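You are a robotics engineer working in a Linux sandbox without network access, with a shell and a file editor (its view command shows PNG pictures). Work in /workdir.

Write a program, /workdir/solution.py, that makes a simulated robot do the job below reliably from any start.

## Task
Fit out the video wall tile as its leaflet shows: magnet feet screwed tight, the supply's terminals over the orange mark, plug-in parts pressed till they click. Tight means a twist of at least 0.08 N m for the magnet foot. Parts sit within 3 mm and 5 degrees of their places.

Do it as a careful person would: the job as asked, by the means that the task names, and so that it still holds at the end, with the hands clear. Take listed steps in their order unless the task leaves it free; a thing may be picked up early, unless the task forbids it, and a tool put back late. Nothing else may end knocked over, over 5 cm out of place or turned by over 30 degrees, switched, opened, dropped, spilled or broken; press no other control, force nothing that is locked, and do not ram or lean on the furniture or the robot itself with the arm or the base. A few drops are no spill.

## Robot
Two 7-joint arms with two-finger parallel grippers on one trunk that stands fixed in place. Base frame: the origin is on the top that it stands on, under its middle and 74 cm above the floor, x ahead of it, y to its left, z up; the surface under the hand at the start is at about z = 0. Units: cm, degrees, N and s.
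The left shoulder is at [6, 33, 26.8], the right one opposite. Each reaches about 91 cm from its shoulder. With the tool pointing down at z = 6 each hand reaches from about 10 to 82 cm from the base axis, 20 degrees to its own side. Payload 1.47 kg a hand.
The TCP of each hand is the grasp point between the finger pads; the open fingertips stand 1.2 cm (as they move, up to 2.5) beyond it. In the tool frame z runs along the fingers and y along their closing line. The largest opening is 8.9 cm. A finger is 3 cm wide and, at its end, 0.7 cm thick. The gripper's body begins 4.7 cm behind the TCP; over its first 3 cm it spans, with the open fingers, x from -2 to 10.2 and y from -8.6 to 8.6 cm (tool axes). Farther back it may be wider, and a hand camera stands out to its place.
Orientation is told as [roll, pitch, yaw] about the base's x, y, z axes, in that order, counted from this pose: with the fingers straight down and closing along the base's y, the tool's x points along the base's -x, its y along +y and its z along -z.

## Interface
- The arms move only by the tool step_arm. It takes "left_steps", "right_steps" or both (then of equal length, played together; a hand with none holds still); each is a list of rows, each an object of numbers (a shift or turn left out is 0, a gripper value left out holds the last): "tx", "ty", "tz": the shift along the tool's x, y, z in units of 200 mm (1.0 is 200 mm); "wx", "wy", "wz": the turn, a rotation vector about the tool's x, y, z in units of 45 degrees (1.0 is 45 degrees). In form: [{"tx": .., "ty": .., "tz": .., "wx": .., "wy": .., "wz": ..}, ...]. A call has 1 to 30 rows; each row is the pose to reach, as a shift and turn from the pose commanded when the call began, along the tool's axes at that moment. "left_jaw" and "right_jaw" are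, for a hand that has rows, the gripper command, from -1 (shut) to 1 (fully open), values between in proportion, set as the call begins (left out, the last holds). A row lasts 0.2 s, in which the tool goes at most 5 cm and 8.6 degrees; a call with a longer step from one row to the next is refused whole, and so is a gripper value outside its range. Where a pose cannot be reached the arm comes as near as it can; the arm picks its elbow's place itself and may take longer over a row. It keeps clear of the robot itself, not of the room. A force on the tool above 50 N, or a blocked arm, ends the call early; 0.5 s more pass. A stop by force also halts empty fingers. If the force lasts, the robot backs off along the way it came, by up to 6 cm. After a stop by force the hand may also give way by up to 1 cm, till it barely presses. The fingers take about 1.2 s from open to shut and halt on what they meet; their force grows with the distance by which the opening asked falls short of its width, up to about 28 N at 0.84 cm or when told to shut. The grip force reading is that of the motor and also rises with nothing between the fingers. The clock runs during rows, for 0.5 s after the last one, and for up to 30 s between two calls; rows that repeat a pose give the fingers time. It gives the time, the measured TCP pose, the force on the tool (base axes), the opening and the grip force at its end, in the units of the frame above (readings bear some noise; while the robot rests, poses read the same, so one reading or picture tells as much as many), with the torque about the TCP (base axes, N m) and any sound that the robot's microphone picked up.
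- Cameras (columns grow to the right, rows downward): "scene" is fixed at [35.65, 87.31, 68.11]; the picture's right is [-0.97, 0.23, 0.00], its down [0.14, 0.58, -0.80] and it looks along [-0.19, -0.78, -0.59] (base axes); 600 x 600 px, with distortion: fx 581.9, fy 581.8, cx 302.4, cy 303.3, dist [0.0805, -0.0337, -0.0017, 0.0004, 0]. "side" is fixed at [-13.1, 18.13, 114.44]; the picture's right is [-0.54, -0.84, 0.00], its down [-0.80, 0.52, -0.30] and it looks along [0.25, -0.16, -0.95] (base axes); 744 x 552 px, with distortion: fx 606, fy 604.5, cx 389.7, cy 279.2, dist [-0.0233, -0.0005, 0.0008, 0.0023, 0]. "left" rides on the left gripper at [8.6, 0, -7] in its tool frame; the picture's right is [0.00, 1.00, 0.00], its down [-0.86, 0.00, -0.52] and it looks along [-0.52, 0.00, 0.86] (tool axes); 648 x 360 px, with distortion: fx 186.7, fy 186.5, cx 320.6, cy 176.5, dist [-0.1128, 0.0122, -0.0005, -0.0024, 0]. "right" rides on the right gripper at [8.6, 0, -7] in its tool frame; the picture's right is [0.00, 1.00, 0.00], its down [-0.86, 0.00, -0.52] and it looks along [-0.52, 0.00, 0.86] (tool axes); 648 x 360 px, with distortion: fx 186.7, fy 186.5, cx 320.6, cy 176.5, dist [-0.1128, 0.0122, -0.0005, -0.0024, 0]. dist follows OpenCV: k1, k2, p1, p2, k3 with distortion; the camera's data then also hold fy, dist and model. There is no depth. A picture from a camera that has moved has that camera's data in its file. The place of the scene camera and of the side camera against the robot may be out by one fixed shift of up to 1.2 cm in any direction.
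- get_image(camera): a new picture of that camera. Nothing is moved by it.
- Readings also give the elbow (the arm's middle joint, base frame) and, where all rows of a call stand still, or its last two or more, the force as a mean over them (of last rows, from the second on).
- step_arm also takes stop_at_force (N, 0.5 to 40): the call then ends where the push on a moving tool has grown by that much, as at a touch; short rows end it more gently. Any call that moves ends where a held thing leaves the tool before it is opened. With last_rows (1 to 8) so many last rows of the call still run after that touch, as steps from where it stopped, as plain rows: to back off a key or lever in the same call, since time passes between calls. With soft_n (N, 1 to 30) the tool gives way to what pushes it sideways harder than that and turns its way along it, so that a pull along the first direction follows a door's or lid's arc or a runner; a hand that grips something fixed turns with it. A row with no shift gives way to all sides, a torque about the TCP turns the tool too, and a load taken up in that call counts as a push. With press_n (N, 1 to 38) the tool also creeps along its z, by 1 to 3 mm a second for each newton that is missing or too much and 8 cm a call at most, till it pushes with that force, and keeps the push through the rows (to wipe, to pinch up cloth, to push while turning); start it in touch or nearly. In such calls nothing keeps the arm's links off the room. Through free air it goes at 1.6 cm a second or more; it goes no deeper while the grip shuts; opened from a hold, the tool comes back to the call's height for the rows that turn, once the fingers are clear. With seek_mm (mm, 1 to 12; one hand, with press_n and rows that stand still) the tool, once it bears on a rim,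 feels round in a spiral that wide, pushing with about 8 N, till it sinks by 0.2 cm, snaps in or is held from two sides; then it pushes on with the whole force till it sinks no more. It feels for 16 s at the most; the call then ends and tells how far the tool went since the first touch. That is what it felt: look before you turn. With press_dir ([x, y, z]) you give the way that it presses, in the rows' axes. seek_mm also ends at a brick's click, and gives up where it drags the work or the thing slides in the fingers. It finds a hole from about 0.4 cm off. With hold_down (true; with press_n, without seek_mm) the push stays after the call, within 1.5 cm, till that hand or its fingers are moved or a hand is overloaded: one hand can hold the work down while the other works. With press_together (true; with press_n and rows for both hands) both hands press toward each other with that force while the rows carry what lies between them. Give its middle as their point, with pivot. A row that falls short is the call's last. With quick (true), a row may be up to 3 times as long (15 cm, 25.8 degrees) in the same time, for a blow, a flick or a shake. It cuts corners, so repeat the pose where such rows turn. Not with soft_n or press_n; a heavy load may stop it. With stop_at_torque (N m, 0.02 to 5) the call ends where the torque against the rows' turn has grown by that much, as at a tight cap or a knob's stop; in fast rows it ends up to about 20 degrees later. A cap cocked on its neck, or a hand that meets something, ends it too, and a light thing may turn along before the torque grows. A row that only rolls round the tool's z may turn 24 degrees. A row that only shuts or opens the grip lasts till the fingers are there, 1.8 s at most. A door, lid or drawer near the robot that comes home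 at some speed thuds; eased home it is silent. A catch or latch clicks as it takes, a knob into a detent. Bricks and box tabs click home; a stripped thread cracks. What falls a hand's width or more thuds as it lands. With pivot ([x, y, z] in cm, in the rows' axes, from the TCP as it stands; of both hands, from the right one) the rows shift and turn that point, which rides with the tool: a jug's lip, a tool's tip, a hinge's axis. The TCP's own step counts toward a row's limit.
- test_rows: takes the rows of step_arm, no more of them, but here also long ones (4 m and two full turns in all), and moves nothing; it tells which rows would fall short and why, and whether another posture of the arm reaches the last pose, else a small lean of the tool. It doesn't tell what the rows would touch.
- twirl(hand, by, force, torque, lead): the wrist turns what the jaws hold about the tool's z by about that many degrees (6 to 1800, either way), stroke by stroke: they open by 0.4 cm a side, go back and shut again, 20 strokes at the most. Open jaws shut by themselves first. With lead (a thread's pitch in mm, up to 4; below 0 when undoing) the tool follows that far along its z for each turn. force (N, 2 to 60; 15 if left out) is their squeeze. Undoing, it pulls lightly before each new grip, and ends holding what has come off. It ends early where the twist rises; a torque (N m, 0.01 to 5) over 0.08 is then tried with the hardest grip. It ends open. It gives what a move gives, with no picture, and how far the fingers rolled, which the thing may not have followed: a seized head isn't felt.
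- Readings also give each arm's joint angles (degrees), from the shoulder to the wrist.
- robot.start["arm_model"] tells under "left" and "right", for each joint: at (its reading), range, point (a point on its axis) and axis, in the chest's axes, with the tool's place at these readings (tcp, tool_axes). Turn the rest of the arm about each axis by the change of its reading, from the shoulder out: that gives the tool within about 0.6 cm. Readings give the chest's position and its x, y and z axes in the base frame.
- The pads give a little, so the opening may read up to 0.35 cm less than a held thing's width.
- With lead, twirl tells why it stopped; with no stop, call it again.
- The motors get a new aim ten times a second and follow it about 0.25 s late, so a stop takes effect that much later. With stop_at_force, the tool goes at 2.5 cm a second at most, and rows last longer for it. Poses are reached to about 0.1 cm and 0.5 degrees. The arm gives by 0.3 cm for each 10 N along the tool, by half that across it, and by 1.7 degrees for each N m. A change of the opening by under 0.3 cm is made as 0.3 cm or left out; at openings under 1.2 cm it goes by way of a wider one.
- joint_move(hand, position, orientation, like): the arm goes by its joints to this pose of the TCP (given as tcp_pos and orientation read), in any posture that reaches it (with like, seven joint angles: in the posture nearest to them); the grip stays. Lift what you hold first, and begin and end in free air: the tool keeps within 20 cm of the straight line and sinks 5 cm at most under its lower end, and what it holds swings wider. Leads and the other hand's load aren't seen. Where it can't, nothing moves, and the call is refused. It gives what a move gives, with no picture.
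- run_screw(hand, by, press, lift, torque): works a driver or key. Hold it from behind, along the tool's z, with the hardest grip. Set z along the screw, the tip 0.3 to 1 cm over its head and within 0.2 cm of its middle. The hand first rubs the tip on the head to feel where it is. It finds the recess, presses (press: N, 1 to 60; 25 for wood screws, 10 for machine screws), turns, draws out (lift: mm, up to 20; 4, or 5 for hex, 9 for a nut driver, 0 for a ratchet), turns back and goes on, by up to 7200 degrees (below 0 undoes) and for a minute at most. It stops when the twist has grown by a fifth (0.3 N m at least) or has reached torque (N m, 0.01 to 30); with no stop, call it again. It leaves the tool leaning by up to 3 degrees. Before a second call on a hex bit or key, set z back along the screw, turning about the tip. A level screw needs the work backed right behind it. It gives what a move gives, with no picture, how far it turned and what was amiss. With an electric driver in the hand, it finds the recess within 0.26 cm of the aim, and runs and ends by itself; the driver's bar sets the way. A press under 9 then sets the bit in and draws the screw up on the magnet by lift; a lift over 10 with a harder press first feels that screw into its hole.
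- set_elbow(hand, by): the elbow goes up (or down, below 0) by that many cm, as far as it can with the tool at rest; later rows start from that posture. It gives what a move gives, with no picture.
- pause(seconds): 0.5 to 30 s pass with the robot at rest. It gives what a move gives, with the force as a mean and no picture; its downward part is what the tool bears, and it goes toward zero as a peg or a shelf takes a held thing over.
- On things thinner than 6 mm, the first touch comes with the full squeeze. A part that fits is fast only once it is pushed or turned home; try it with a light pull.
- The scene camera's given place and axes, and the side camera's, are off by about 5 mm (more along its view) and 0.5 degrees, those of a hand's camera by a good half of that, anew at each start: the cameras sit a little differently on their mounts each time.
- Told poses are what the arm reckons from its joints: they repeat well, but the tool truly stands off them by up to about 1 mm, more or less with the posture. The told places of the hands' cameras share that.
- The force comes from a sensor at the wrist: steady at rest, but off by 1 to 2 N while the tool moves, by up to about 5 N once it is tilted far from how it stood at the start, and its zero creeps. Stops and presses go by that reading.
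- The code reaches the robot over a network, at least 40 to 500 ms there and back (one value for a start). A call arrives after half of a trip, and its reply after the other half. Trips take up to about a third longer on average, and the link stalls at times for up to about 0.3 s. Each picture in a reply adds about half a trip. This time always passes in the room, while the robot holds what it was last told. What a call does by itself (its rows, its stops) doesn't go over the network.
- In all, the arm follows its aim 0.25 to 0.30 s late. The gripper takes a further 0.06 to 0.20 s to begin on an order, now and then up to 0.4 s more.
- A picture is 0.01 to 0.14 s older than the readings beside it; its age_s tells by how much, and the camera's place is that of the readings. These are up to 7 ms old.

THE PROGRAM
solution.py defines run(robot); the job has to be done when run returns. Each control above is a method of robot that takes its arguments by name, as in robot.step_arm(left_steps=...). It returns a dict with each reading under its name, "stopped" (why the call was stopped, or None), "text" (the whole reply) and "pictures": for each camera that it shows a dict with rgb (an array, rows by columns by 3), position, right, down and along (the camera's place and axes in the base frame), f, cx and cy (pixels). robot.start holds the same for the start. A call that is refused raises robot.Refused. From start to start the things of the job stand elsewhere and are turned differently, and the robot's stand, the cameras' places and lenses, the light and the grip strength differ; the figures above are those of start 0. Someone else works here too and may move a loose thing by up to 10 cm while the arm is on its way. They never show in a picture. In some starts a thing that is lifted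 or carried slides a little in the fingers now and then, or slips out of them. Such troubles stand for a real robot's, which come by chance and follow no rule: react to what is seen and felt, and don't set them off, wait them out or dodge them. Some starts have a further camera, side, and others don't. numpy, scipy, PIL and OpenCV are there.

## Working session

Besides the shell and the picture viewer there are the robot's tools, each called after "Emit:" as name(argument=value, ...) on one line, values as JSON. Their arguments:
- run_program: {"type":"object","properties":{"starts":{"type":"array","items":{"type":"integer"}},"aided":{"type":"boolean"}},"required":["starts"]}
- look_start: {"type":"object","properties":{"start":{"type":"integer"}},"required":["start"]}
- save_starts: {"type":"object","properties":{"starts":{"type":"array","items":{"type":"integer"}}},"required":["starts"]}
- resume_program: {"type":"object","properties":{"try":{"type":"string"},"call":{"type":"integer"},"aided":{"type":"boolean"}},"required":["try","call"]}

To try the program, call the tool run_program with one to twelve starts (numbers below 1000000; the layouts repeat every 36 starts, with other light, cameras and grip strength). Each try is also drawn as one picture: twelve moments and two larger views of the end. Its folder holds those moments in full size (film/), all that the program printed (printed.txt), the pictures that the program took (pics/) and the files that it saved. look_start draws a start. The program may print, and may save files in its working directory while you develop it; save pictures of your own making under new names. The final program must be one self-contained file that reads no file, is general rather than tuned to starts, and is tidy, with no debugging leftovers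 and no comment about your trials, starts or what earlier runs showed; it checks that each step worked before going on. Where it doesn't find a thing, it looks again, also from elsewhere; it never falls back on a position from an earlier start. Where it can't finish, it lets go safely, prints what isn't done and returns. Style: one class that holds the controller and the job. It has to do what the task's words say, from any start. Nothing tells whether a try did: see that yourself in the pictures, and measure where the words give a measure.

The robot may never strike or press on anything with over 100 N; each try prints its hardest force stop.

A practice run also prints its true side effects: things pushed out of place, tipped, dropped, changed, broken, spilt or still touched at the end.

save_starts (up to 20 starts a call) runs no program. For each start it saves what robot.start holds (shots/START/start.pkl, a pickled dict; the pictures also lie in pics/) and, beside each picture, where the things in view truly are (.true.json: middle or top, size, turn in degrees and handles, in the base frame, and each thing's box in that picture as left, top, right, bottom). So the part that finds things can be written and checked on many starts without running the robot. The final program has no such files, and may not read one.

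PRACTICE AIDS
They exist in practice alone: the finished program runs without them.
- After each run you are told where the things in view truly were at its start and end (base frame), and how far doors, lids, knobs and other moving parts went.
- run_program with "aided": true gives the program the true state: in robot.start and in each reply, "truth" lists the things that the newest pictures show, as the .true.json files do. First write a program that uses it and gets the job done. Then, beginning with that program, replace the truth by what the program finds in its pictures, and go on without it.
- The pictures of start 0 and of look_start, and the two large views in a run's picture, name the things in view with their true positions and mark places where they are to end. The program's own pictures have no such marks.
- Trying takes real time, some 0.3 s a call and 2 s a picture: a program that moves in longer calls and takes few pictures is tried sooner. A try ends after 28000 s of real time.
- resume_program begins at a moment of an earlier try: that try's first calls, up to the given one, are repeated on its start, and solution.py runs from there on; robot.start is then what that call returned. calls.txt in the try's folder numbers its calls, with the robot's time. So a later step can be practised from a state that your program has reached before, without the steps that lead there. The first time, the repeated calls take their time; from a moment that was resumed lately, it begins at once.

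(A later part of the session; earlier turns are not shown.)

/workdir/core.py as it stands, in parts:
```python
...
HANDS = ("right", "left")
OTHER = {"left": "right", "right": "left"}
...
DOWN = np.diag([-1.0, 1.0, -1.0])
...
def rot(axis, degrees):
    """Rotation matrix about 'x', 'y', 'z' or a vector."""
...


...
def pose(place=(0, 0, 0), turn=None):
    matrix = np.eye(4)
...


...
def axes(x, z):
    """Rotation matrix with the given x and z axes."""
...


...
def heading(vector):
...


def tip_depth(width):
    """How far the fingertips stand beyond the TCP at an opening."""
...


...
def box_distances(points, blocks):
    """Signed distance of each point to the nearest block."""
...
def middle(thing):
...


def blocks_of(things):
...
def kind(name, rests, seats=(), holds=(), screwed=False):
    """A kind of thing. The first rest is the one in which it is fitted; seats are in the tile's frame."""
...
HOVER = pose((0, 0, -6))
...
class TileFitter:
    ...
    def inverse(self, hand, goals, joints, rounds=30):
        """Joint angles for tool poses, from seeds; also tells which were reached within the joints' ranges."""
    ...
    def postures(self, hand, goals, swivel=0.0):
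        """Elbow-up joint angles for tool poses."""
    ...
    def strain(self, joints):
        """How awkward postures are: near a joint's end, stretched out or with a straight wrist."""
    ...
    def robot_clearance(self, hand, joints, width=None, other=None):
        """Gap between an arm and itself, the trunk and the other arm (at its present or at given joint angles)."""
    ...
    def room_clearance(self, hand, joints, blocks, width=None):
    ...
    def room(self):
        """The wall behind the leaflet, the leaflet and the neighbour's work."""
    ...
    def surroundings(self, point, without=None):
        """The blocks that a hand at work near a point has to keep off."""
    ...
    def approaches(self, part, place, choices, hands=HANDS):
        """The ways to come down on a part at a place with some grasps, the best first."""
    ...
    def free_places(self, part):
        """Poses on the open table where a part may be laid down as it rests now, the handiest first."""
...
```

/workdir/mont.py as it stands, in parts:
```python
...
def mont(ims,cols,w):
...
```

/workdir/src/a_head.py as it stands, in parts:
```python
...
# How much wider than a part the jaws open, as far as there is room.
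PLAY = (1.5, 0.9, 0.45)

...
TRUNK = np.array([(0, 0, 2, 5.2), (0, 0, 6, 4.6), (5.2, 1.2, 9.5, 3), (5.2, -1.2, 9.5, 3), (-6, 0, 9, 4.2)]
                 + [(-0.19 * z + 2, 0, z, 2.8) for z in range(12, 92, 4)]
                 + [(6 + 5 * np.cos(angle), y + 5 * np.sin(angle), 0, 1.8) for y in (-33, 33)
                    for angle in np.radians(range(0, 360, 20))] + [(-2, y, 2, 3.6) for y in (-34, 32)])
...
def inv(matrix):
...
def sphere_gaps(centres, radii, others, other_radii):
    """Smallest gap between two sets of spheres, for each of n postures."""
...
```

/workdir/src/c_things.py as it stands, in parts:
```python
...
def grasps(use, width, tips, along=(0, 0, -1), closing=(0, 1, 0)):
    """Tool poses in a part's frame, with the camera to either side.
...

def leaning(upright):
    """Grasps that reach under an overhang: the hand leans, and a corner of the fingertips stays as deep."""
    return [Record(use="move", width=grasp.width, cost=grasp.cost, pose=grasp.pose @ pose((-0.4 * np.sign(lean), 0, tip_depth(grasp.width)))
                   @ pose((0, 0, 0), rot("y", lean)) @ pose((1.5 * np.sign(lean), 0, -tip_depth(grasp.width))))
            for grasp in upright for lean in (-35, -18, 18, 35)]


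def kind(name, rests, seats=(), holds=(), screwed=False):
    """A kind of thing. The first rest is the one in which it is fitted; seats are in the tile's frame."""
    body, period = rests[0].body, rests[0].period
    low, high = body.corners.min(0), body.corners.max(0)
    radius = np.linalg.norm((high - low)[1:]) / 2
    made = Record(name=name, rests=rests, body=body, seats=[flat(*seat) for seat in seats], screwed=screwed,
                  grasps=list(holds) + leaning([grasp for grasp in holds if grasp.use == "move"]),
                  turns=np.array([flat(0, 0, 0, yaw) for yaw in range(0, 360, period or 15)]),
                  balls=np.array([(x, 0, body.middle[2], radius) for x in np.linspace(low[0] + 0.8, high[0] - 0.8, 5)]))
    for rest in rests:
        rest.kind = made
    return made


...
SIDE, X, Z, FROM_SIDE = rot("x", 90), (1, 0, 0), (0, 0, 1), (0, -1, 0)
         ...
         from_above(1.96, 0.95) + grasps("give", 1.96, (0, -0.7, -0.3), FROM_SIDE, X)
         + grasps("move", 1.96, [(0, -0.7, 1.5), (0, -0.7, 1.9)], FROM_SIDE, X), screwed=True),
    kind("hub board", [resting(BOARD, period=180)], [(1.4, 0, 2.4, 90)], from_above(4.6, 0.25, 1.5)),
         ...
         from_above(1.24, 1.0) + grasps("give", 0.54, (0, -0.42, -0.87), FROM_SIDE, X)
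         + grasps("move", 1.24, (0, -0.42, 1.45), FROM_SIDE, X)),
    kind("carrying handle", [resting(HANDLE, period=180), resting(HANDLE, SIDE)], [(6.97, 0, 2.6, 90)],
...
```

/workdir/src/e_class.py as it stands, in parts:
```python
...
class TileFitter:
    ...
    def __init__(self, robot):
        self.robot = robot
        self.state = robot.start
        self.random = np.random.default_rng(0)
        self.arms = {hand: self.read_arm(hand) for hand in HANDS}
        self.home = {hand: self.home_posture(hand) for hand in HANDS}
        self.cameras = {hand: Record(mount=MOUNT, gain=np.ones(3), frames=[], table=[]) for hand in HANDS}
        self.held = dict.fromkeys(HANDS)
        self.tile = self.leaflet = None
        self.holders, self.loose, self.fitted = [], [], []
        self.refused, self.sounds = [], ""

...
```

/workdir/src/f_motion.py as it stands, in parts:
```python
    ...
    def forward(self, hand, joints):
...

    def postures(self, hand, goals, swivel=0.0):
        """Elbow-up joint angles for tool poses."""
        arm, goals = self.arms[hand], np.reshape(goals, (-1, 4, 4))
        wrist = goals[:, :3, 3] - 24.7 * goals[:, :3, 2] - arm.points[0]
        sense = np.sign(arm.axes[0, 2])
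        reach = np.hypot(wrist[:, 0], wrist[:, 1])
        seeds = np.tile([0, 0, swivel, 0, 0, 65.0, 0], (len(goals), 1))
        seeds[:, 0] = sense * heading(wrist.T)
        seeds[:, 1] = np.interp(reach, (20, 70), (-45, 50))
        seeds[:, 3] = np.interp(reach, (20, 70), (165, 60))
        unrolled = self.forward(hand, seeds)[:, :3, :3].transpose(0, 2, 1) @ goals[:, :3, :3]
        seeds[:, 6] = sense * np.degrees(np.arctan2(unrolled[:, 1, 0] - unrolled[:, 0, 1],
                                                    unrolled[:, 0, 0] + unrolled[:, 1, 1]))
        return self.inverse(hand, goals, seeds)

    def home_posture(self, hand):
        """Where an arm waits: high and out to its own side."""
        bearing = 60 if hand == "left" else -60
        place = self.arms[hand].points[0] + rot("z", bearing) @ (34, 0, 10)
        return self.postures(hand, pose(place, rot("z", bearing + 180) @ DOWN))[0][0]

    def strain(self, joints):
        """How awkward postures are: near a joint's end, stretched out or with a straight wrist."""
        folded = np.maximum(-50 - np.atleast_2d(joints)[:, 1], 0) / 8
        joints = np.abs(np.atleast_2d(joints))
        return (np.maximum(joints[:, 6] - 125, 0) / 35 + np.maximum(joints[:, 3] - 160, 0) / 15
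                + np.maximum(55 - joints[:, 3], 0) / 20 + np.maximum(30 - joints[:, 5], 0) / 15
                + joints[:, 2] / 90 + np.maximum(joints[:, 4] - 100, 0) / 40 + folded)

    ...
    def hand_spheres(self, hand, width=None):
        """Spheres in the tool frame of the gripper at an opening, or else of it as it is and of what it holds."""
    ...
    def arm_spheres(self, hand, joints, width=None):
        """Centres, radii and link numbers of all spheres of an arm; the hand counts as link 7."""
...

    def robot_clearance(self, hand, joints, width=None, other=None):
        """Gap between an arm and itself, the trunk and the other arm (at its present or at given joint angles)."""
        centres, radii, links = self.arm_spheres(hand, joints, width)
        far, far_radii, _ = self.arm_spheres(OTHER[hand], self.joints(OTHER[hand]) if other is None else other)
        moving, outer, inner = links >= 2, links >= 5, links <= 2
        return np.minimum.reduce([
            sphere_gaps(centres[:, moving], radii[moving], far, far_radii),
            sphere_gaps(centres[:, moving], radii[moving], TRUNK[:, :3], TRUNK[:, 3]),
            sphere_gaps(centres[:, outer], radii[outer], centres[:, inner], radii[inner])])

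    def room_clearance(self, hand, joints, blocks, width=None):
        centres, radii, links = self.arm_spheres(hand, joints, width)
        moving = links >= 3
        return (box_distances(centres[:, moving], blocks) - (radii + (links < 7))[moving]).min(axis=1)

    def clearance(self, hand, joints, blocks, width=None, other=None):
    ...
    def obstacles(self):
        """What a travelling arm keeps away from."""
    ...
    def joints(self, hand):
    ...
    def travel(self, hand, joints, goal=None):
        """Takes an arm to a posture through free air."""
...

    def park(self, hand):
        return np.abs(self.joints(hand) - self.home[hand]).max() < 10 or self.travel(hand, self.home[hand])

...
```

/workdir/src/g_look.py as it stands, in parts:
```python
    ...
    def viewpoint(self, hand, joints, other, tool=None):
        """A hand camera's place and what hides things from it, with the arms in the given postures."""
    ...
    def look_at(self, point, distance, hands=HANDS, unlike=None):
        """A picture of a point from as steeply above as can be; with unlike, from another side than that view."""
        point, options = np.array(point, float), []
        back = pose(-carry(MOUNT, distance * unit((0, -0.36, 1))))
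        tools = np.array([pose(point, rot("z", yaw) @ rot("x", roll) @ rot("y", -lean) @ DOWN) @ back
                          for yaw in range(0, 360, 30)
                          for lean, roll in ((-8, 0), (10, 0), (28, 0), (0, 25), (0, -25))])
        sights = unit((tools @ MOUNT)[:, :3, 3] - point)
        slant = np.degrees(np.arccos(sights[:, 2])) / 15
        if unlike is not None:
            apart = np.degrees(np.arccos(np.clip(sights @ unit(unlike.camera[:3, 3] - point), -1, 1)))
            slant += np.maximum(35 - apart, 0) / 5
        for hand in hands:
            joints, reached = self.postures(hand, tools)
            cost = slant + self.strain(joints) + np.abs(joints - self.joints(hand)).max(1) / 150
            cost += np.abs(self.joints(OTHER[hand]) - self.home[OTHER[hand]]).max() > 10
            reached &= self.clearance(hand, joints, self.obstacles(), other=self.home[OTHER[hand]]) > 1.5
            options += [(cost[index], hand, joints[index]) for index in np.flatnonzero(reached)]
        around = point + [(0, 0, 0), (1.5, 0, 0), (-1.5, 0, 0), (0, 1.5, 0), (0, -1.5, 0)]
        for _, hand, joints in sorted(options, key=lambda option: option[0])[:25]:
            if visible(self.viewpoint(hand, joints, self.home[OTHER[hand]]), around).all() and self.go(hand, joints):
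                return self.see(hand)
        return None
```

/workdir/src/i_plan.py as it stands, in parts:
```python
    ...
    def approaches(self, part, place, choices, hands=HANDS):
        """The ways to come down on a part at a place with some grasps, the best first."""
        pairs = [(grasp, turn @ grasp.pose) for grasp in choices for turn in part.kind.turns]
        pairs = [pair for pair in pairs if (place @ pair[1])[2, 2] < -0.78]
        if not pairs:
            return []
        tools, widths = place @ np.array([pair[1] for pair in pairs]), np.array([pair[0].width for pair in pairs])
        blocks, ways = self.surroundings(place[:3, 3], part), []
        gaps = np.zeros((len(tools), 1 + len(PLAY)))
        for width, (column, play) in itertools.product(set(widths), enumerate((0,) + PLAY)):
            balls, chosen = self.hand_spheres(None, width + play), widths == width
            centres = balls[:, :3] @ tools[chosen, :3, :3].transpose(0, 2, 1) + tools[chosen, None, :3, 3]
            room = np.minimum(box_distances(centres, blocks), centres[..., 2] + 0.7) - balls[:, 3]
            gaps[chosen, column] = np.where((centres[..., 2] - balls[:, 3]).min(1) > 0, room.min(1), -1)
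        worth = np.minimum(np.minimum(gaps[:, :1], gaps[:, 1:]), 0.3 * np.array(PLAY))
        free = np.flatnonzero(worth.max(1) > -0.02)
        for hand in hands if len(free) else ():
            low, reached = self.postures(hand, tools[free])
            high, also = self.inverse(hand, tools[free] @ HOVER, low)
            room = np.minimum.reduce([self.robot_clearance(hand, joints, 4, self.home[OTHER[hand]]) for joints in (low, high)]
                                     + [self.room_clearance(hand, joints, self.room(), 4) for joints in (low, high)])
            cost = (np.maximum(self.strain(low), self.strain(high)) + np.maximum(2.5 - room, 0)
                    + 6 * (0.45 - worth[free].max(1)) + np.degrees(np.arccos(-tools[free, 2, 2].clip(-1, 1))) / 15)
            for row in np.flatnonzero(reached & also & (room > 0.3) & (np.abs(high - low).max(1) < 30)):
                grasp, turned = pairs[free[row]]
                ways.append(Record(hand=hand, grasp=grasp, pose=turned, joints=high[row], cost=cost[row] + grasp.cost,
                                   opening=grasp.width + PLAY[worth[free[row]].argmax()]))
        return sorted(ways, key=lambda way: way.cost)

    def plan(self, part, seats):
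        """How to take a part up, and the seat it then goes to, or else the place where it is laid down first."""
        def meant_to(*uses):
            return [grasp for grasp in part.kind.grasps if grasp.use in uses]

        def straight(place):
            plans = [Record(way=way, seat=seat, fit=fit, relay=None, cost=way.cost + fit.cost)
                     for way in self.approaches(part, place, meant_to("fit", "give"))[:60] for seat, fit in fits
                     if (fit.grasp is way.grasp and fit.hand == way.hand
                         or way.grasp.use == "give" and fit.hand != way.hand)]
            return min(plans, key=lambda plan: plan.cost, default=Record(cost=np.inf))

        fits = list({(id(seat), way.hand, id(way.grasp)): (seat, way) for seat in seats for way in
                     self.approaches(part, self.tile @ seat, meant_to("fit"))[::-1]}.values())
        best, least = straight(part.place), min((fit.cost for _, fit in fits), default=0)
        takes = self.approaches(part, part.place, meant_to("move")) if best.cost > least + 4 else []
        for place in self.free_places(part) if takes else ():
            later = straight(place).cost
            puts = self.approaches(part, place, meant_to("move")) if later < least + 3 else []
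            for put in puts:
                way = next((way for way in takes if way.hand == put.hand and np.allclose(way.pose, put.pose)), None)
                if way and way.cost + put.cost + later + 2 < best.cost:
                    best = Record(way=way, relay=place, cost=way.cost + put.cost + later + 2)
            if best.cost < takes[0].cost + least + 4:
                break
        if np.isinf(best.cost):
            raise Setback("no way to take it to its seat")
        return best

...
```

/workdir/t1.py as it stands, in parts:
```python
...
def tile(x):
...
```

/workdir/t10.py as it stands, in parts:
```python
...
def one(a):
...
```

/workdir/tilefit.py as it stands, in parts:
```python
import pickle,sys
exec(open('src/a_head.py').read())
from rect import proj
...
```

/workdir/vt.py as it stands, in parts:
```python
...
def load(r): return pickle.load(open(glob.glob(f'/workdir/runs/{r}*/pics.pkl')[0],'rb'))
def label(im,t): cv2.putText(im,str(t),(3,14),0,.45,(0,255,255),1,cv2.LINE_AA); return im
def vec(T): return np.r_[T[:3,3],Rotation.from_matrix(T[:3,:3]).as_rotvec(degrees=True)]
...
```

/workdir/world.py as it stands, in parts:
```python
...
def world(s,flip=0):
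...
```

```bash
cd /workdir && cat > t11.py <<'E'
from vt import *
from world import *
s=int(sys.argv[1]); xy=np.array(eval(sys.argv[2])); k=world(s)
p=min(k.loose,key=lambda p:np.linalg.norm(middle(p)[:2]-xy)); print(p.kind.name,middle(p),heading(p.place[:3,0]))
for use in('fit','give','move'):
    w=k.approaches(p,p.place,[g for g in p.kind.grasps if g.use==use]); print(use,len(w),[(x.hand[0],round(x.cost,1)) for x in w[:3]],{x.hand for x in w})
for seat in p.kind.seats:
    w=k.approaches(p,k.tile@seat,[g for g in p.kind.grasps if g.use=='fit']); print('seat',len(w),[(x.hand[0],round(x.cost,1)) for x in w[:3]],{x.hand for x in w})
for h in HANDS:
    T=np.array([pose((*middle(p)[:2],3),rot('z',a)@DOWN) for a in range(0,360,45)]); q,ok=k.postures(h,T); q2,ok2=k.inverse(h,T@HOVER,q)
    print(h,ok*1,ok2*1,k.robot_clearance(h,q,4,k.home[OTHER[h]]).round(1),k.room_clearance(h,q,k.room(),4).round(1),k.strain(q).round(1),q[0].round())
print([(pl[:2,3]) for pl in k.free_places(p)][::8])
E
python3 t11.py 0 17,35; python3 t11.py 0 54,21; python3 t11.py 1 26,17;python3 t11.py 1 28,-55
```

```text
locating pin [17.2  34.8   0.62] 144.0
fit 0 [] set()
give 0 [] set()
move 0 [] set()
seat 88 [('l', np.float64(1.8)), ('l', np.float64(1.8)), ('r', np.float64(1.8))] {'left', 'right'}
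seat 86 [('l', np.float64(1.8)), ('l', np.float64(1.8)), ('r', np.float64(1.8))] {'left', 'right'}
right [1 1 0 1 1 1 1 1] [1 1 0 1 1 1 1 1] [-7.1 -7.1 -7.1 -7.1 -7.1 -7.1 -7.1 -7.1] [3.6 4.7 6.5 4.7 3.6 4.7 5.2 4.7] [0.  0.6 1.3 0.  0.  0.  0.  0. ] [ 81.  58.   0.  62.   0.  60. -99.]
left [0 0 0 0 0 0 0 0] [0 0 0 0 0 0 0 0] [-5.3 -5.9 -3.1 -1.8 -3.  -2.4 -3.1 -1.8] [14.  14.  14.4 14.2 14.1 14.  13.9 14.2] [10.2  9.4  8.9  8.9  8.9  8.9  8.9  8.9] [  -9. -112.    0.  177.   -0.  107.  171.]
[array([8.  , 9.45]), array([10.  , -4.55]), array([ 48.  , -30.55]), array([ 12.  , -18.55]), array([ 48.  , -38.55]), array([ 18.  , -24.55])]
magnet foot [54.5  21.3   1.15] -119.0
fit 0 [] set()
give 0 [] set()
move 22 [('l', np.float64(2.7)), ('l', np.float64(2.7)), ('l', np.float64(2.8))] {'left'}
seat 88 [('l', np.float64(1.1)), ('l', np.float64(1.1)), ('l', np.float64(1.1))] {'right', 'left'}
seat 86 [('r', np.float64(1.1)), ('r', np.float64(1.1)), ('r', np.float64(1.1))] {'right', 'left'}
seat 86 [('l', np.float64(1.1)), ('l', np.float64(1.1)), ('r', np.float64(1.1))] {'right', 'left'}
seat 88 [('l', np.float64(1.1)), ('l', np.float64(1.1)), ('r', np.float64(1.1))] {'right', 'left'}
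right [0 0 0 0 0 0 0 0] [0 0 0 0 0 0 0 0] [14.7 14.7 14.7 14.7 14.7 14.7 14.7 14.7] [-2.2 -1.9 -3.  -5.3 -2.2 -1.9 -2.3 -2. ] [1.8 3.1 2.  1.6 1.6 1.6 1.6 1.6] [  48.   79.    0.   23.    0.   78. -132.]
left [0 1 1 1 1 1 1 1] [0 1 1 1 1 1 1 1] [14.9 14.9 14.9 14.9 14.9 14.9 14.9 14.9] [-2.  -1.7 -2.9 -5.1 -2.  -1.7 -2.4 -1.8] [1.2 0.  0.  0.  0.  0.  0.  0.7] [  14.   24.   -0.  122.    0.   34. -166.]
[array([8., 8.])]
magnet foot [25.7  16.9   1.15] 65.0
fit 86 [('r', np.float64(0.0)), ('r', np.float64(0.0)), ('r', np.float64(0.0))] {'right', 'left'}
give 0 [] set()
move 304 [('r', np.float64(0.0)), ('r', np.float64(0.0)), ('r', np.float64(0.0))] {'right', 'left'}
seat 0 [] set()
seat 88 [('l', np.float64(1.1)), ('l', np.float64(1.1)), ('l', np.float64(1.1))] {'right', 'left'}
seat 42 [('r', np.float64(1.1)), ('r', np.float64(1.1)), ('r', np.float64(1.1))] {'right'}
seat 86 [('r', np.float64(1.1)), ('r', np.float64(1.1)), ('r', np.float64(1.1))] {'right', 'left'}
right [1 1 1 1 1 1 1 1] [1 1 1 1 1 1 1 1] [7.9 7.2 7.9 7.9 7.9 7.2 7.9 7.9] [2.2 2.9 4.4 2.9 2.2 2.9 3.4 2.9] [0.  0.9 1.  0.  0.  0.  0.  0. ] [  68.   29.    0.  113.    0.   38. -112.]
left [1 1 1 1 1 1 1 0] [1 1 1 1 1 1 1 0] [6.2 6.2 6.2 6.2 6.2 6.2 6.2 6.2] [2.2 2.9 4.4 2.9 2.2 2.9 3.4 2.9] [1.8 1.3 1.3 1.3 1.3 1.3 1.5 2.8] [  39.  -15.   -0.  172.   -0.   22. -141.]
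[array([10.,  8.])]
power outlet [ 28.5 -55.3   1.4] 115.0
fit 44 [('r', np.float64(0.4)), ('r', np.float64(0.4)), ('r', np.float64(0.4))] {'right'}
give 0 [] set()
move 172 [('r', np.float64(0.4)), ('r', np.float64(0.4)), ('r', np.float64(0.4))] {'right'}
seat 0 [] set()
right [1 1 1 1 1 1 1 0] [1 1 1 1 1 1 1 0] [8.8 8.8 8.8 8.8 8.8 8.8 8.8 8.8] [18.9 19.1 16.8 16.3 14.7 14.2 16.8 16.3] [0.8 0.5 0.5 0.5 0.5 0.5 0.8 2.1] [-45.  -3.   0. 160.   0.  23. 135.]
left [0 0 0 0 0 0 0 0] [0 0 0 0 0 0 0 0] [3. 3. 3. 3. 3. 3. 3. 3.] [7.9 7.9 7.9 7.9 7.9 7.9 7.9 7.9] [2.7 2.7 2.7 2.7 2.7 2.7 3.9 3.4] [  76.  114.    0.    1.   -0.  137. -104.]
[array([10.,  8.])]
```

```bash
cd /workdir && python3 - <<'E'
import pickle,cv2,numpy as np
from mont import mont
ims=[]
for s in (1,3,7,10,14,22,27,30):
    st=pickle.load(open(f'shots/{s}/start.pkl','rb')); p=st['pictures']['scene']; im=p['rgb'][:,:,::-1].copy(); cv2.putText(im,f"{s} {np.round(p['position'])}",(5,25),0,.8,(0,255,255),2); ims.append(im)
cv2.imwrite('v/a.png',mont(ims,4,360)); print(st['arm_model']['right']['range'])
print([np.round(pickle.load(open(f'shots/{s}/start.pkl','rb'))['pictures']['scene']['position']).astype(int).tolist() for s in range(36)])
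E
```

```text
[[-175.0, 175.0], [-116.0, 118.0], [-175.0, 175.0], [-3.0, 181.0], [-175.0, 175.0], [-95.0, 178.0], [-175.0, 175.0]]
[[36, 87, 68], [33, 57, 71], [-27, -79, 121], [55, 72, 116], [-17, 47, 92], [32, 75, 34], [62, -18, 146], [59, 78, 34], [19, 66, 67], [50, -95, 91], [58, 84, 128], [42, 58, 76], [-9, 0, 78], [4, -19, 116], [44, 120, 68], [-23, -81, 115], [31, -101, 72], [44, -65, 100], [32, 91, 59], [10, 74, 77], [-19, 53, 122], [-9, 0, 78], [-2, 25, 87], [-10, -3, 78], [53, -4, 150], [-4, 39, 99], [48, 53, 81], [34, -116, 91], [29, -85, 77], [55, -160, 85], [2, 20, 79], [37, 95, 95], [32, 111, 93], [35, 99, 46], [33, 88, 47], [50, -129, 97]]
```

View /workdir/v/a.png

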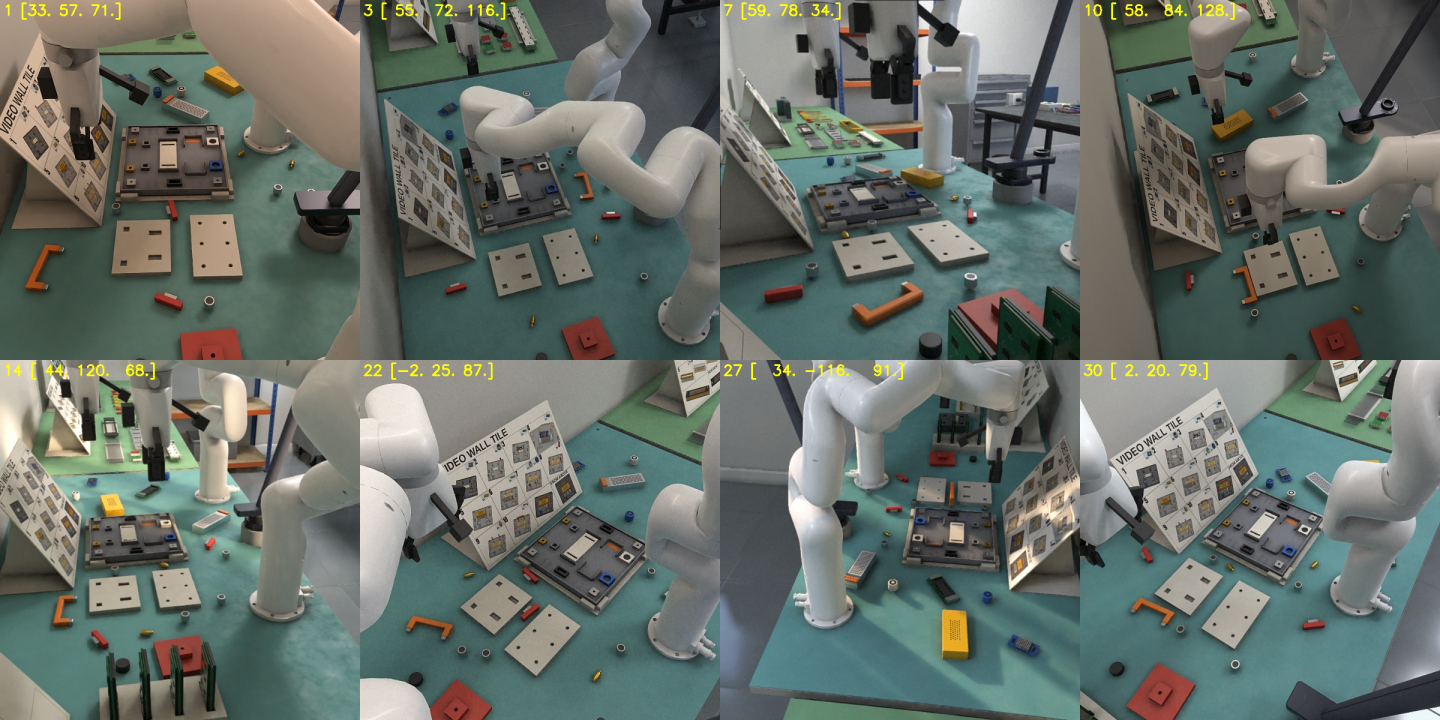

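```bash
cd /workdir && python3 - <<'E'
p='src/f_motion.py'; s=open(p).read()
a=s.index('    def home_posture'); b=s.index('    def strain')
s=s[:a]+'''    def home_postures(self, hand):
        """Where an arm waits: high and out to its own side, or turned to the back to leave all the room."""
        turns = [rot("z", bearing if hand == "left" else -bearing) for bearing in (60, 160)]
        return self.postures(hand, [pose(self.arms[hand].points[0] + turn @ (reach, 0, 12), turn @ rot("z", 180) @ DOWN)
                                    for turn, reach in zip(turns, (34, 42))])[0]

'''+s[b:]
a=s.index('    def park(')
s=s[:a]+'''    def waits_at(self, hand):
        """The home posture that an arm is in, if any."""
        return [home for home in self.homes[hand] if np.abs(self.joints(hand) - home).max() < 10]

    def go(self, hand, joints, goal=None):
        """Travels once the other arm has made way."""
        other = OTHER[hand]
        lower = self.inverse(hand, self.forward(hand, joints) @ inv(HOVER), [joints])[0]
        homes = self.waits_at(other) + list(self.homes[other])
        home = max(homes, key=lambda home: min(self.arm_clearance(hand, np.vstack([joints, lower]), home).min(), 5))
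        return (np.abs(self.joints(other) - home).max() < 10 or self.travel(other, home)) and self.travel(hand, joints, goal)
'''
a=s.index('    def robot_clearance'); b=s.index('    def room_clearance')
s=s[:a]+'''    def arm_clearance(self, hand, joints, other, width=None):
        """Gap between an arm and the other one."""
        centres, radii, links = self.arm_spheres(hand, joints, width)
        return sphere_gaps(centres[:, links >= 2], radii[links >= 2], *self.arm_spheres(OTHER[hand], other)[:2])

    def robot_clearance(self, hand, joints, width=None, other=None):
        """Gap between an arm and itself, the trunk and the other arm (at its present or at given joint angles)."""
        centres, radii, links = self.arm_spheres(hand, joints, width)
        moving, outer, inner = links >= 2, links >= 5, links <= 2
        return np.minimum.reduce([
            self.arm_clearance(hand, joints, self.joints(OTHER[hand]) if other is None else other, width),
            sphere_gaps(centres[:, moving], radii[moving], TRUNK[:, :3], TRUNK[:, 3]),
            sphere_gaps(centres[:, outer], radii[outer], centres[:, inner], radii[inner])])

'''+s[b:]
open(p,'w').write(s)
p='src/e_class.py'; s=open(p).read()
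s=s.replace("self.home = {hand: self.home_posture(hand) for hand in HANDS}","self.homes = {hand: self.home_postures(hand) for hand in HANDS}")
open(p,'w').write(s)
p='src/g_look.py'; s=open(p).read()
s=s.replace('''            cost += np.abs(self.joints(OTHER[hand]) - self.home[OTHER[hand]]).max() > 10
            reached &= self.clearance(hand, joints, self.obstacles(), other=self.home[OTHER[hand]]) > 1.5
''','''            cost += (not self.waits_at(OTHER[hand])) + (self.arm_clearance(hand, joints, self.homes[OTHER[hand]][0]) < 6)
            reached &= self.clearance(hand, joints, self.obstacles(), other=self.homes[OTHER[hand]][1]) > 1.5
''').replace("self.viewpoint(hand, joints, self.home[OTHER[hand]])","self.viewpoint(hand, joints, self.homes[OTHER[hand]][1])")
open(p,'w').write(s)
p='src/i_plan.py'; s=open(p).read()
s=s.replace("self.home[OTHER[hand]]","self.homes[OTHER[hand]][1]").replace("np.allclose(way.pose, put.pose)","way.grasp is put.grasp")
open(p,'w').write(s)
p='src/a_head.py'; s=open(p).read()
s=s.replace("PLAY = (1.5, 0.9, 0.45)","PLAY = (1.5, 0.9, 0.36)")
open(p,'w').write(s)
E
export OMP_NUM_THREADS=1 OPENBLAS_NUM_THREADS=1; python3 t10.py "[(s,0) for s in range(36)]"
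```

```text
0 f0 tile [31.5 -4. ] 5s relays 3 **locating pin FAIL at [17. 35.  1.] [-14.  39.   1.]; **locating pin FAIL at [11. 24.  1.] [-21.  28.   1.]
1 f0 tile [ 31.5 -24. ] 6s relays 4 
2 f0 tile [36.5 -9. ] 4s relays 3 **carrying handle FAIL at [44. 23.  1.] [ 7. 32.  1.]
3 f0 tile [ 36.5 -19. ] 5s relays 6 
4 f0 tile [31.5 -9. ] 3s relays 1 **side lock FAIL at [41.  9.  1.] [10. 18.  1.]
5 f0 tile [ 36.5 -19. ] 5s relays 3 
6 f0 tile [ 36.5 -29. ] 4s relays 3 **magnet foot FAIL at [41. 15.  1.] [ 5. 44.  1.]
7 f0 tile [36.5 -9. ] 1s relays 1 
8 f0 tile [ 36.5 -14. ] 2s relays 2 **magnet foot FAIL at [58.  8.  1.] [21. 22.  1.]
9 f0 tile [ 31.5 -34. ] 9s relays 5 **magnet foot FAIL at [32.  7.  1.] [ 1. 41.  1.]; **power outlet FAIL at [ 57. -64.   1.] [ 26. -30.   1.]; locating pin relay r 11.4
10 f0 tile [36.5 11. ] 4s relays 5 
11 f0 tile [ 36.5 -19. ] 5s relays 3 
12 f0 tile [36.5  1. ] 2s relays 1 **magnet foot FAIL at [21. 35.  1.] [-15.  34.   1.]
13 f0 tile [ 36.5 -29. ] 5s relays 5 **magnet foot FAIL at [54. -6.  1.] [18. 24.  1.]
14 f0 tile [36.5 -4. ] 1s relays 2 
15 f0 tile [ 31.5 -14. ] 6s relays 4 **power supply FAIL at [ 57. -42.   1.] [ 26. -28.   1.]; **locating pin FAIL at [44.  4.  1.] [13. 18.  1.]
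16 f0 tile [ 31.5 -14. ] 8s relays 5 
17 f0 tile [36.5  1. ] 1s relays 1 
18 f0 tile [36.5  1. ] 5s relays 4 
19 f0 tile [36.5  1. ] 2s relays 1 **locating pin FAIL at [25. 16.  1.] [-11.  15.   1.]
20 f0 tile [31.5 -4. ] 5s relays 5 
21 f0 tile [36.5  1. ] 2s relays 3 **locating pin FAIL at [35. 22.  1.] [-1. 21.  1.]
22 f0 tile [ 36.5 -39. ] 6s relays 5 
23 f0 tile [ 36.5 -29. ] 4s relays 4 **magnet foot FAIL at [ 7. -6.  1.] [-30.  23.   1.]
24 f0 tile [36.5  1. ] 2s relays 2 
25 f0 tile [36.5 -9. ] 6s relays 4 hub board relay l 11.4
26 f0 tile [36.5 -9. ] 1s relays 1 
27 f0 tile [36.5  1. ] 2s relays 2 **locating pin FAIL at [26. 37.  1.] [-11.  36.   1.]
28 f0 tile [31.5 -4. ] 5s relays 4 **locating pin FAIL at [30. 16.  1.] [-2. 20.  1.]
29 f0 tile [ 36.5 -49. ] 4s relays 2 **magnet foot FAIL at [ 12. -19.   1.] [-25.  30.   1.]
30 f0 tile [ 36.5 -39. ] 4s relays 5 
31 f0 tile [36.5 -9. ] 2s relays 0 
32 f0 tile [36.5 -9. ] 2s relays 2 **magnet foot FAIL at [23. 37.  1.] [-14.  46.   1.]
33 f0 tile [36.5  1. ] 2s relays 1 
34 f0 tile [36.5 -9. ] 6s relays 3 locating pin relay l 11.0
35 f0 tile [ 36.5 -19. ] 5s relays 4 
```

```bash
cd /workdir && cat > t11.py <<'E'
from vt import *
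from world import *
ims=[]
for s,x,y in eval(sys.argv[1]):
    xy=np.array([x,y]); k=world(s)
    p=min(k.loose,key=lambda p:np.linalg.norm(middle(p)[:2]-xy)); o=f"{s} {p.kind.name}"
    for use in('fit','give','move'):
        w=k.approaches(p,p.place,[g for g in p.kind.grasps if g.use==use]); o+=f" | {use} {len(w)} {''.join({x.hand[0] for x in w})} {w[0].cost if w else 0:.1f}"
    o+=' | seats '+' '.join(''.join({x.hand[0] for x in k.approaches(p,k.tile@seat,[g for g in p.kind.grasps if g.use=='fit'])}) or '-' for seat in p.kind.seats)
    o+=' | '+str(list({tuple(pl[:2,3].round()) for pl in k.free_places(p)})[:6]).replace('np.float64','')
    print(o)
    st=np.linspace(-12,12,240); P=np.stack([*np.meshgrid(x+st,y-st),np.zeros((240,240))],-1); im=np.zeros((240,240,3),np.uint8)
    B=k.surroundings(middle(p),p)
    for z,c in((.3,70),(1.1,110),(2.5,150),(6,(0,0,160)),(15,(0,0,240))):
        Q=P+(0,0,z); im[(box_distances(Q,B)<0)|((np.linalg.norm(Q[...,None,:]-TRUNK[:,:3],axis=-1)-TRUNK[:,3]).min(-1)<0)]=c
    im[box_distances(P+(0,0,middle(p)[2]),blocks_of([p]))<0]=(0,255,0); ims.append(label(im,s))
cv2.imwrite('v/a.png',mont(ims,6,240))
E
python3 t11.py "[(0,17,35),(0,11,24),(2,44,23),(4,41,9),(6,41,15),(8,58,8),(9,32,7),(9,57,-64),(12,21,35),(13,54,-6),(15,57,-42),(15,44,4),(19,25,16),(21,35,22),(23,7,-6),(27,26,37),(28,30,16),(29,12,-19)]"
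```

```text
0 locating pin | fit 0  0.0 | give 0  0.0 | move 0  0.0 | seats rl rl | [((11.0), (-19.0)), ((48.0), (-31.0)), ((9.0), (-7.0)), ((49.0), (-32.0)), ((13.0), (-19.0)), ((11.0), (-7.0))]
0 locating pin | fit 0  0.0 | give 0  0.0 | move 0  0.0 | seats rl rl | [((11.0), (-19.0)), ((48.0), (-31.0)), ((9.0), (-7.0)), ((49.0), (-32.0)), ((13.0), (-19.0)), ((11.0), (-7.0))]
2 carrying handle | fit 0  0.0 | give 0  0.0 | move 0  0.0 | seats rl | [((35.0), (-31.0)), ((12.0), (10.0)), ((11.0), (-13.0)), ((6.0), (-22.0)), ((16.0), (-20.0)), ((13.0), (-13.0))]
4 side lock | fit 0  0.0 | give 0  0.0 | move 0  0.0 | seats rl rl | [((7.0), (17.0)), ((53.0), (20.0)), ((9.0), (-7.0)), ((11.0), (-7.0)), ((9.0), (2.0)), ((47.0), (-39.0))]
6 magnet foot | fit 38 rl 1.2 | give 0  0.0 | move 108 rl 1.2 | seats - rl r rl | [((16.0), (-16.0)), ((12.0), (0.0)), ((8.0), (10.0)), ((28.0), (12.0)), ((16.0), (8.0)), ((14.0), (-8.0))]
8 magnet foot | fit 0  0.0 | give 0  0.0 | move 0  0.0 | seats l rl rl rl | [((10.0), (-18.0)), ((6.0), (14.0)), ((8.0), (-10.0)), ((14.0), (-4.0)), ((12.0), (8.0)), ((56.0), (14.0))]
9 magnet foot | fit 86 rl 0.0 | give 0  0.0 | move 352 rl 0.0 | seats - l r rl | [((30.0), (8.0)), ((12.0), (-12.0)), ((56.0), (0.0)), ((38.0), (6.0)), ((12.0), (6.0)), ((48.0), (6.0))]
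9 power outlet | fit 24 r 0.0 | give 0  0.0 | move 96 r 0.0 | seats - | [((12.0), (4.0)), ((12.0), (-12.0)), ((30.0), (4.0)), ((56.0), (0.0)), ((40.0), (6.0)), ((48.0), (6.0))]
12 magnet foot | fit 0  0.0 | give 0  0.0 | move 0  0.0 | seats rl rl rl rl | [((12.0), (7.0)), ((5.0), (-11.0)), ((6.0), (15.0)), ((35.0), (-19.0)), ((5.0), (13.0)), ((45.0), (-42.0))]
13 magnet foot | fit 0  0.0 | give 0  0.0 | move 16 rl 4.4 | seats - rl r rl | [((54.0), (10.0)), ((16.0), (-6.0)), ((6.0), (10.0)), ((18.0), (2.0)), ((32.0), (12.0)), ((22.0), (12.0))]
15 power supply | fit 0  0.0 | give 0  0.0 | move 0  0.0 | seats rl | [((56.0), (20.0)), ((44.0), (-44.0)), ((52.0), (-44.0)), ((8.0), (-12.0)), ((24.0), (-42.0))]
15 locating pin | fit 0  0.0 | give 0  0.0 | move 0  0.0 | seats rl rl | [((8.0), (-15.0)), ((48.0), (27.0)), ((9.0), (-16.0)), ((49.0), (26.0)), ((53.0), (14.0)), ((9.0), (-7.0))]
19 locating pin | fit 0  0.0 | give 0  0.0 | move 0  0.0 | seats rl rl | [((5.0), (-11.0)), ((17.0), (-3.0)), ((33.0), (-19.0)), ((19.0), (-3.0)), ((35.0), (-19.0)), ((19.0), (6.0))]
21 locating pin | fit 0  0.0 | give 0  0.0 | move 0  0.0 | seats rl rl | [((7.0), (17.0)), ((5.0), (-11.0)), ((17.0), (-3.0)), ((19.0), (6.0)), ((17.0), (6.0)), ((5.0), (10.0))]
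23 magnet foot | fit 0  0.0 | give 0  0.0 | move 42 rl 2.8 | seats - rl r rl | [((16.0), (0.0)), ((42.0), (12.0)), ((34.0), (12.0)), ((6.0), (10.0)), ((16.0), (-8.0)), ((8.0), (-8.0))]
27 locating pin | fit 0  0.0 | give 0  0.0 | move 0  0.0 | seats rl rl | [((15.0), (21.0)), ((43.0), (-18.0)), ((6.0), (15.0)), ((44.0), (-19.0)), ((9.0), (-4.0)), ((5.0), (13.0))]
28 locating pin | fit 0  0.0 | give 0  0.0 | move 0  0.0 | seats rl rl | [((5.0), (-8.0)), ((25.0), (-23.0)), ((49.0), (35.0)), ((24.0), (-25.0)), ((53.0), (-38.0)), ((16.0), (-23.0))]
29 magnet foot | fit 36 l 0.0 | give 0  0.0 | move 182 rl 0.0 | seats r - r r | [((12.0), (-18.0)), ((16.0), (-10.0)), ((8.0), (-10.0)), ((40.0), (-8.0)), ((24.0), (-8.0)), ((8.0), (2.0))]
```

View /workdir/v/a.png

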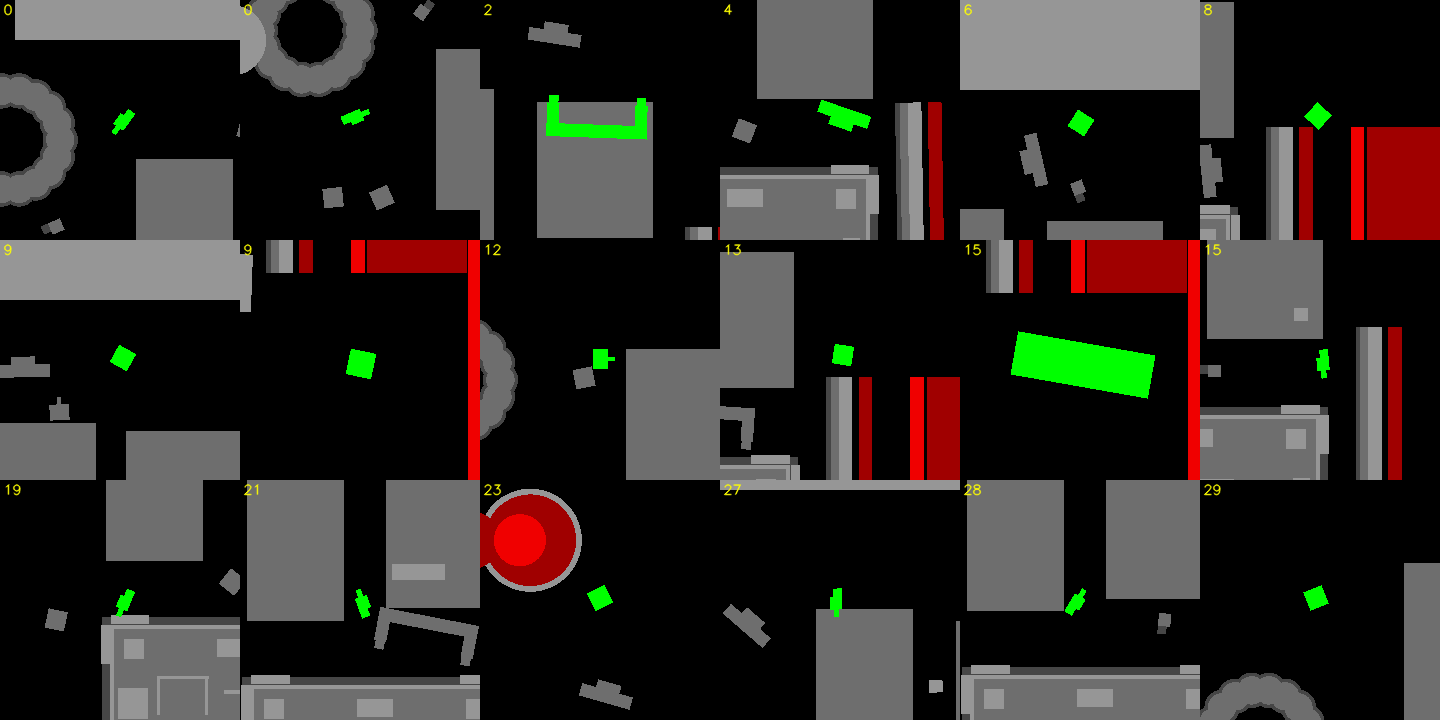

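```bash
cd /workdir && cat > t12.py <<'E'
from vt import *
from world import *
k=world(9); h='right'; arm=k.arms[h]
for r in (10,12,14,16,18,20,22,25,30):
  T=pose((6+r,-33,6),rot('z',90)@DOWN); out=[]
  for j3,j5 in((25,140),(25,-140),(-25,140),(-25,-140),(50,100),(-50,-100),(50,-100),(-50,100)):
    seed=np.array([[0,-20,j3,160,j5,-40,0.]]); u=k.forward(h,seed)[0][:3,:3].T@T[:3,:3]; seed[0,6]=np.sign(arm.axes[0,2])*np.degrees(np.arctan2(u[1,0]-u[0,1],u[0,0]+u[1,1]))
    q,ok=k.inverse(h,T,seed,60)
    if ok[0] and j3*j5!=0: out.append((j3,j5,q[0].round().astype(int).tolist(),round(float(k.robot_clearance(h,q,4,k.homes['left'][1])[0]),1)))
  if r in(12,16,20,25): print(r,*out,sep='\n   ')
E
python3 t12.py
```

```text
12
   (25, -140, [-35, -22, 24, 169, -163, -32, -116], -0.1)
   (-25, 140, [35, -22, -24, 169, 163, -32, -63], -0.1)
   (50, -100, [-73, -39, 48, 174, -137, -43, -156], -4.2)
   (-50, 100, [73, -39, -48, 174, 137, -43, -24], -0.1)
16
   (25, -140, [-29, -12, 25, 161, -170, -30, -104], 3.9)
   (-25, 140, [30, -12, -25, 161, 170, -30, -76], 3.9)
   (50, -100, [-63, -20, 50, 163, -152, -33, -129], -0.0)
   (-50, 100, [63, -20, -50, 163, 152, -33, -51], 3.9)
20
25
   (50, 100, [-31, -29, 39, 171, 31, 36, 69], 3.9)
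   (-50, -100, [31, -29, -39, 171, -31, 36, 111], 6.5)
```

```bash
cd /workdir && python3 - <<'E'
p='src/f_motion.py'; s=open(p).read()
a=s.index('    def postures'); b=s.index('    def home_postures')
s=s[:a]+'''    def postures(self, hand, goals):
        """Elbow-up joint angles for tool poses; close to the arm's own foot, with the wrist flipped over."""
        arm, goals = self.arms[hand], np.reshape(goals, (-1, 4, 4))
        sense = np.sign(arm.axes[0, 2])

        def solve(seeds, targets):
            unrolled = self.forward(hand, seeds)[:, :3, :3].transpose(0, 2, 1) @ targets[:, :3, :3]
            seeds[:, 6] = sense * np.degrees(np.arctan2(unrolled[:, 1, 0] - unrolled[:, 0, 1],
                                                        unrolled[:, 0, 0] + unrolled[:, 1, 1]))
            return self.inverse(hand, targets, seeds)

        wrist = goals[:, :3, 3] - 24.7 * goals[:, :3, 2] - arm.points[0]
        bearing, reach, still = sense * heading(wrist.T), np.hypot(wrist[:, 0], wrist[:, 1]), np.zeros(len(goals))
        joints, reached = solve(np.c_[bearing, np.interp(reach, (20, 70), (-45, 50)), still,
                                      np.interp(reach, (20, 70), (165, 60)), still, still + 65, still], goals)
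        near = np.flatnonzero((reach < 24) & (~reached | (joints[:, 3] > 173) | (joints[:, 1] < -55)))
        if len(near):
            side = 1 if hand == "right" else -1
            seeds = np.tile([60.0 * side, -15, -52 * side, 158, 152 * side, -33, 0], (len(near), 1))
            seeds[:, 0] += bearing[near]
            flipped, found = solve(seeds, goals[near])
            joints[near[found]], reached[near[found]] = flipped[found], True
        return joints, reached

'''+s[b:]
open(p,'w').write(s)
p='src/c_things.py'; s=open(p).read()
a=s.index('def leaning'); b=s.index('def kind(')
s=s[:a]+'''def awkward(grasp):
    """Other forms of a grasp for tight places: with an end of the fingertips, and leaning about that end."""
    to_tips = pose((0, 0, tip_depth(grasp.width)))
    return [Record(use="move", width=grasp.width, cost=grasp.cost + 0.5, pose=grasp.pose @ to_tips @ pose((-0.45 * side, 0, 0))
                   @ pose(turn=rot("y", side * lean)) @ pose((1.5 * side, 0, 0)) @ inv(to_tips))
            for side in (-1, 1) for lean in (0, 15, 30, 45)]


'''+s[b:]
s=s.replace('''grasps=list(holds) + leaning([grasp for grasp in holds if grasp.use == "move"]),''','''grasps=list(holds) + [other for grasp in holds if grasp.use == "move" for other in awkward(grasp)],''')
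s=s.replace('''+ grasps("move", 1.96, [(0, -0.7, 1.5), (0, -0.7, 1.9)], FROM_SIDE, X), screwed=True)''','''+ grasps("move", 1.96, (0, -0.7, 1.5), FROM_SIDE, X) + grasps("move", 2.3, (0, -0.7, 1.15), FROM_SIDE, Z),
         screwed=True)''')
s=s.replace('''+ grasps("move", 1.24, (0, -0.42, 1.45), FROM_SIDE, X)),''','''+ grasps("move", 1.24, (0, -0.42, 1.45), FROM_SIDE, X) + grasps("move", 2.9, (0, -0.42, 1.45), FROM_SIDE, Z)),''')
open(p,'w').write(s)
p='src/i_plan.py'; s=open(p).read()
s=s.replace("[2, 2] < -0.78]","[2, 2] < -0.65]")
open(p,'w').write(s)
E
cat > t12.py <<'E'
from vt import *
from world import *
k=world(8); p=min(k.loose,key=lambda p:np.linalg.norm(middle(p)[:2]-(58,8))); print(vec(inv(k.tile)@p.place))
for g in [g for g in p.kind.grasps if g.use=='move']:
    T=p.place@p.kind.turns@g.pose
    if T[0,2,2]>-.65: continue
    b=k.hand_spheres(None,g.width+.9); c=b[:,:3]@T[:,:3,:3].transpose(0,2,1)+T[:,None,:3,3]; d=box_distances(c,k.surroundings(middle(p),p))-b[:,3]; i=d.min(1).argmax()
    print(round(np.degrees(np.arccos(-T[0,2,2]))),d[i].min().round(2),b[d[i].argmin()],(c[i,:,2]-b[:,3]).min().round(2),T[i,:3,2])
E
export OMP_NUM_THREADS=1 OPENBLAS_NUM_THREADS=1; python3 t12.py;  python3 t10.py "[(s,0) for s in range(36)]" | grep -E "[a-z]+ [0-9.]+[+;]|FAIL|relay |AGAIN"
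```

```text
[ 21.3  22.4   0.    0.    0.  137. ]
0 -2.14 [  0.    1.8 -11.    4.1] 0.93 [ 0.  0. -1.]
0 -2.14 [  0.    1.8 -11.    4.1] 0.93 [ 0.  0. -1.]
0 -1.65 [  0.   -1.8 -11.    4.1] 0.93 [ 0.  0. -1.]
15 -0.87 [-0.95 -2.05  0.2   0.68] 0.97 [ 0.01 -0.26 -0.97]
30 -0.07 [-0.95 -2.05  1.15  0.68] 0.98 [-0.11 -0.49 -0.87]
45 0.44 [-1.3  -1.78  2.2   0.36] 0.6 [-0.33 -0.62 -0.71]
0 -1.17 [ -4.    0.  -10.8   2.9] 0.93 [ 0.  0. -1.]
15 -0.87 [0.95 2.05 0.2  0.68] 0.97 [ 0.01 -0.26 -0.97]
30 -0.07 [0.95 2.05 1.15 0.68] 0.98 [-0.11 -0.49 -0.87]
45 0.44 [1.3  1.78 2.2  0.36] 0.97 [-0.33 -0.62 -0.71]
0 -1.65 [  0.   -1.8 -11.    4.1] 0.93 [ 0.  0. -1.]
15 -0.87 [-0.95 -2.05  0.2   0.68] 0.97 [ 0.01 -0.26 -0.97]
30 -0.07 [-0.95 -2.05  1.15  0.68] 0.98 [-0.11 -0.49 -0.87]
45 0.44 [-1.3  -1.78  2.2   0.36] 0.6 [-0.33 -0.62 -0.71]
0 -1.17 [ -4.    0.  -10.8   2.9] 0.93 [ 0.  0. -1.]
15 -0.87 [0.95 2.05 0.2  0.68] 0.97 [ 0.01 -0.26 -0.97]
30 -0.07 [0.95 2.05 1.15 0.68] 0.98 [-0.11 -0.49 -0.87]
45 0.44 [1.3  1.78 2.2  0.36] 0.97 [-0.33 -0.62 -0.71]
45 1.12 [-1.3  -1.78  2.2   0.36] -0.53 [-0.16 -0.69 -0.71]
45 1.07 [ 9.2  0.  -8.2  2.5] -0.15 [-0.16 -0.69 -0.71]
2 f0 tile [36.5 -9. ] 6s relays 3 **carrying handle FAIL at [44. 23.  1.] [ 7. 32.  1.]
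4 f0 tile [31.5 -9. ] 8s relays 2 side lock relay r 13.7
6 f0 tile [ 36.5 -29. ] 5s relays 3 **magnet foot FAIL at [41. 15.  1.] [ 5. 44.  1.]
8 f0 tile [ 36.5 -14. ] 3s relays 2 **magnet foot FAIL at [58.  8.  1.] [21. 22.  1.]
12 f0 tile [36.5  1. ] 2s relays 1 **magnet foot FAIL at [21. 35.  1.] [-15.  34.   1.]
13 f0 tile [ 36.5 -29. ] 5s relays 5 **magnet foot FAIL at [54. -6.  1.] [18. 24.  1.]
15 f0 tile [ 31.5 -14. ] 13s relays 5 power supply relay r 15.0
21 f0 tile [36.5  1. ] 3s relays 3 **locating pin FAIL at [35. 22.  1.] [-1. 21.  1.]
23 f0 tile [ 36.5 -29. ] 8s relays 4 **magnet foot FAIL at [ 7. -6.  1.] [-30.  23.   1.]
25 f0 tile [36.5 -9. ] 9s relays 4 hub board relay l 13.7
27 f0 tile [36.5  1. ] 4s relays 2 **locating pin FAIL at [26. 37.  1.] [-11.  36.   1.]
29 f0 tile [ 36.5 -49. ] 6s relays 2 **magnet foot FAIL at [ 12. -19.   1.] [-25.  30.   1.]
32 f0 tile [36.5 -9. ] 4s relays 2 **magnet foot FAIL at [23. 37.  1.] [-14.  46.   1.]
34 f0 tile [36.5 -9. ] 9s relays 3 locating pin relay l 11.0
```

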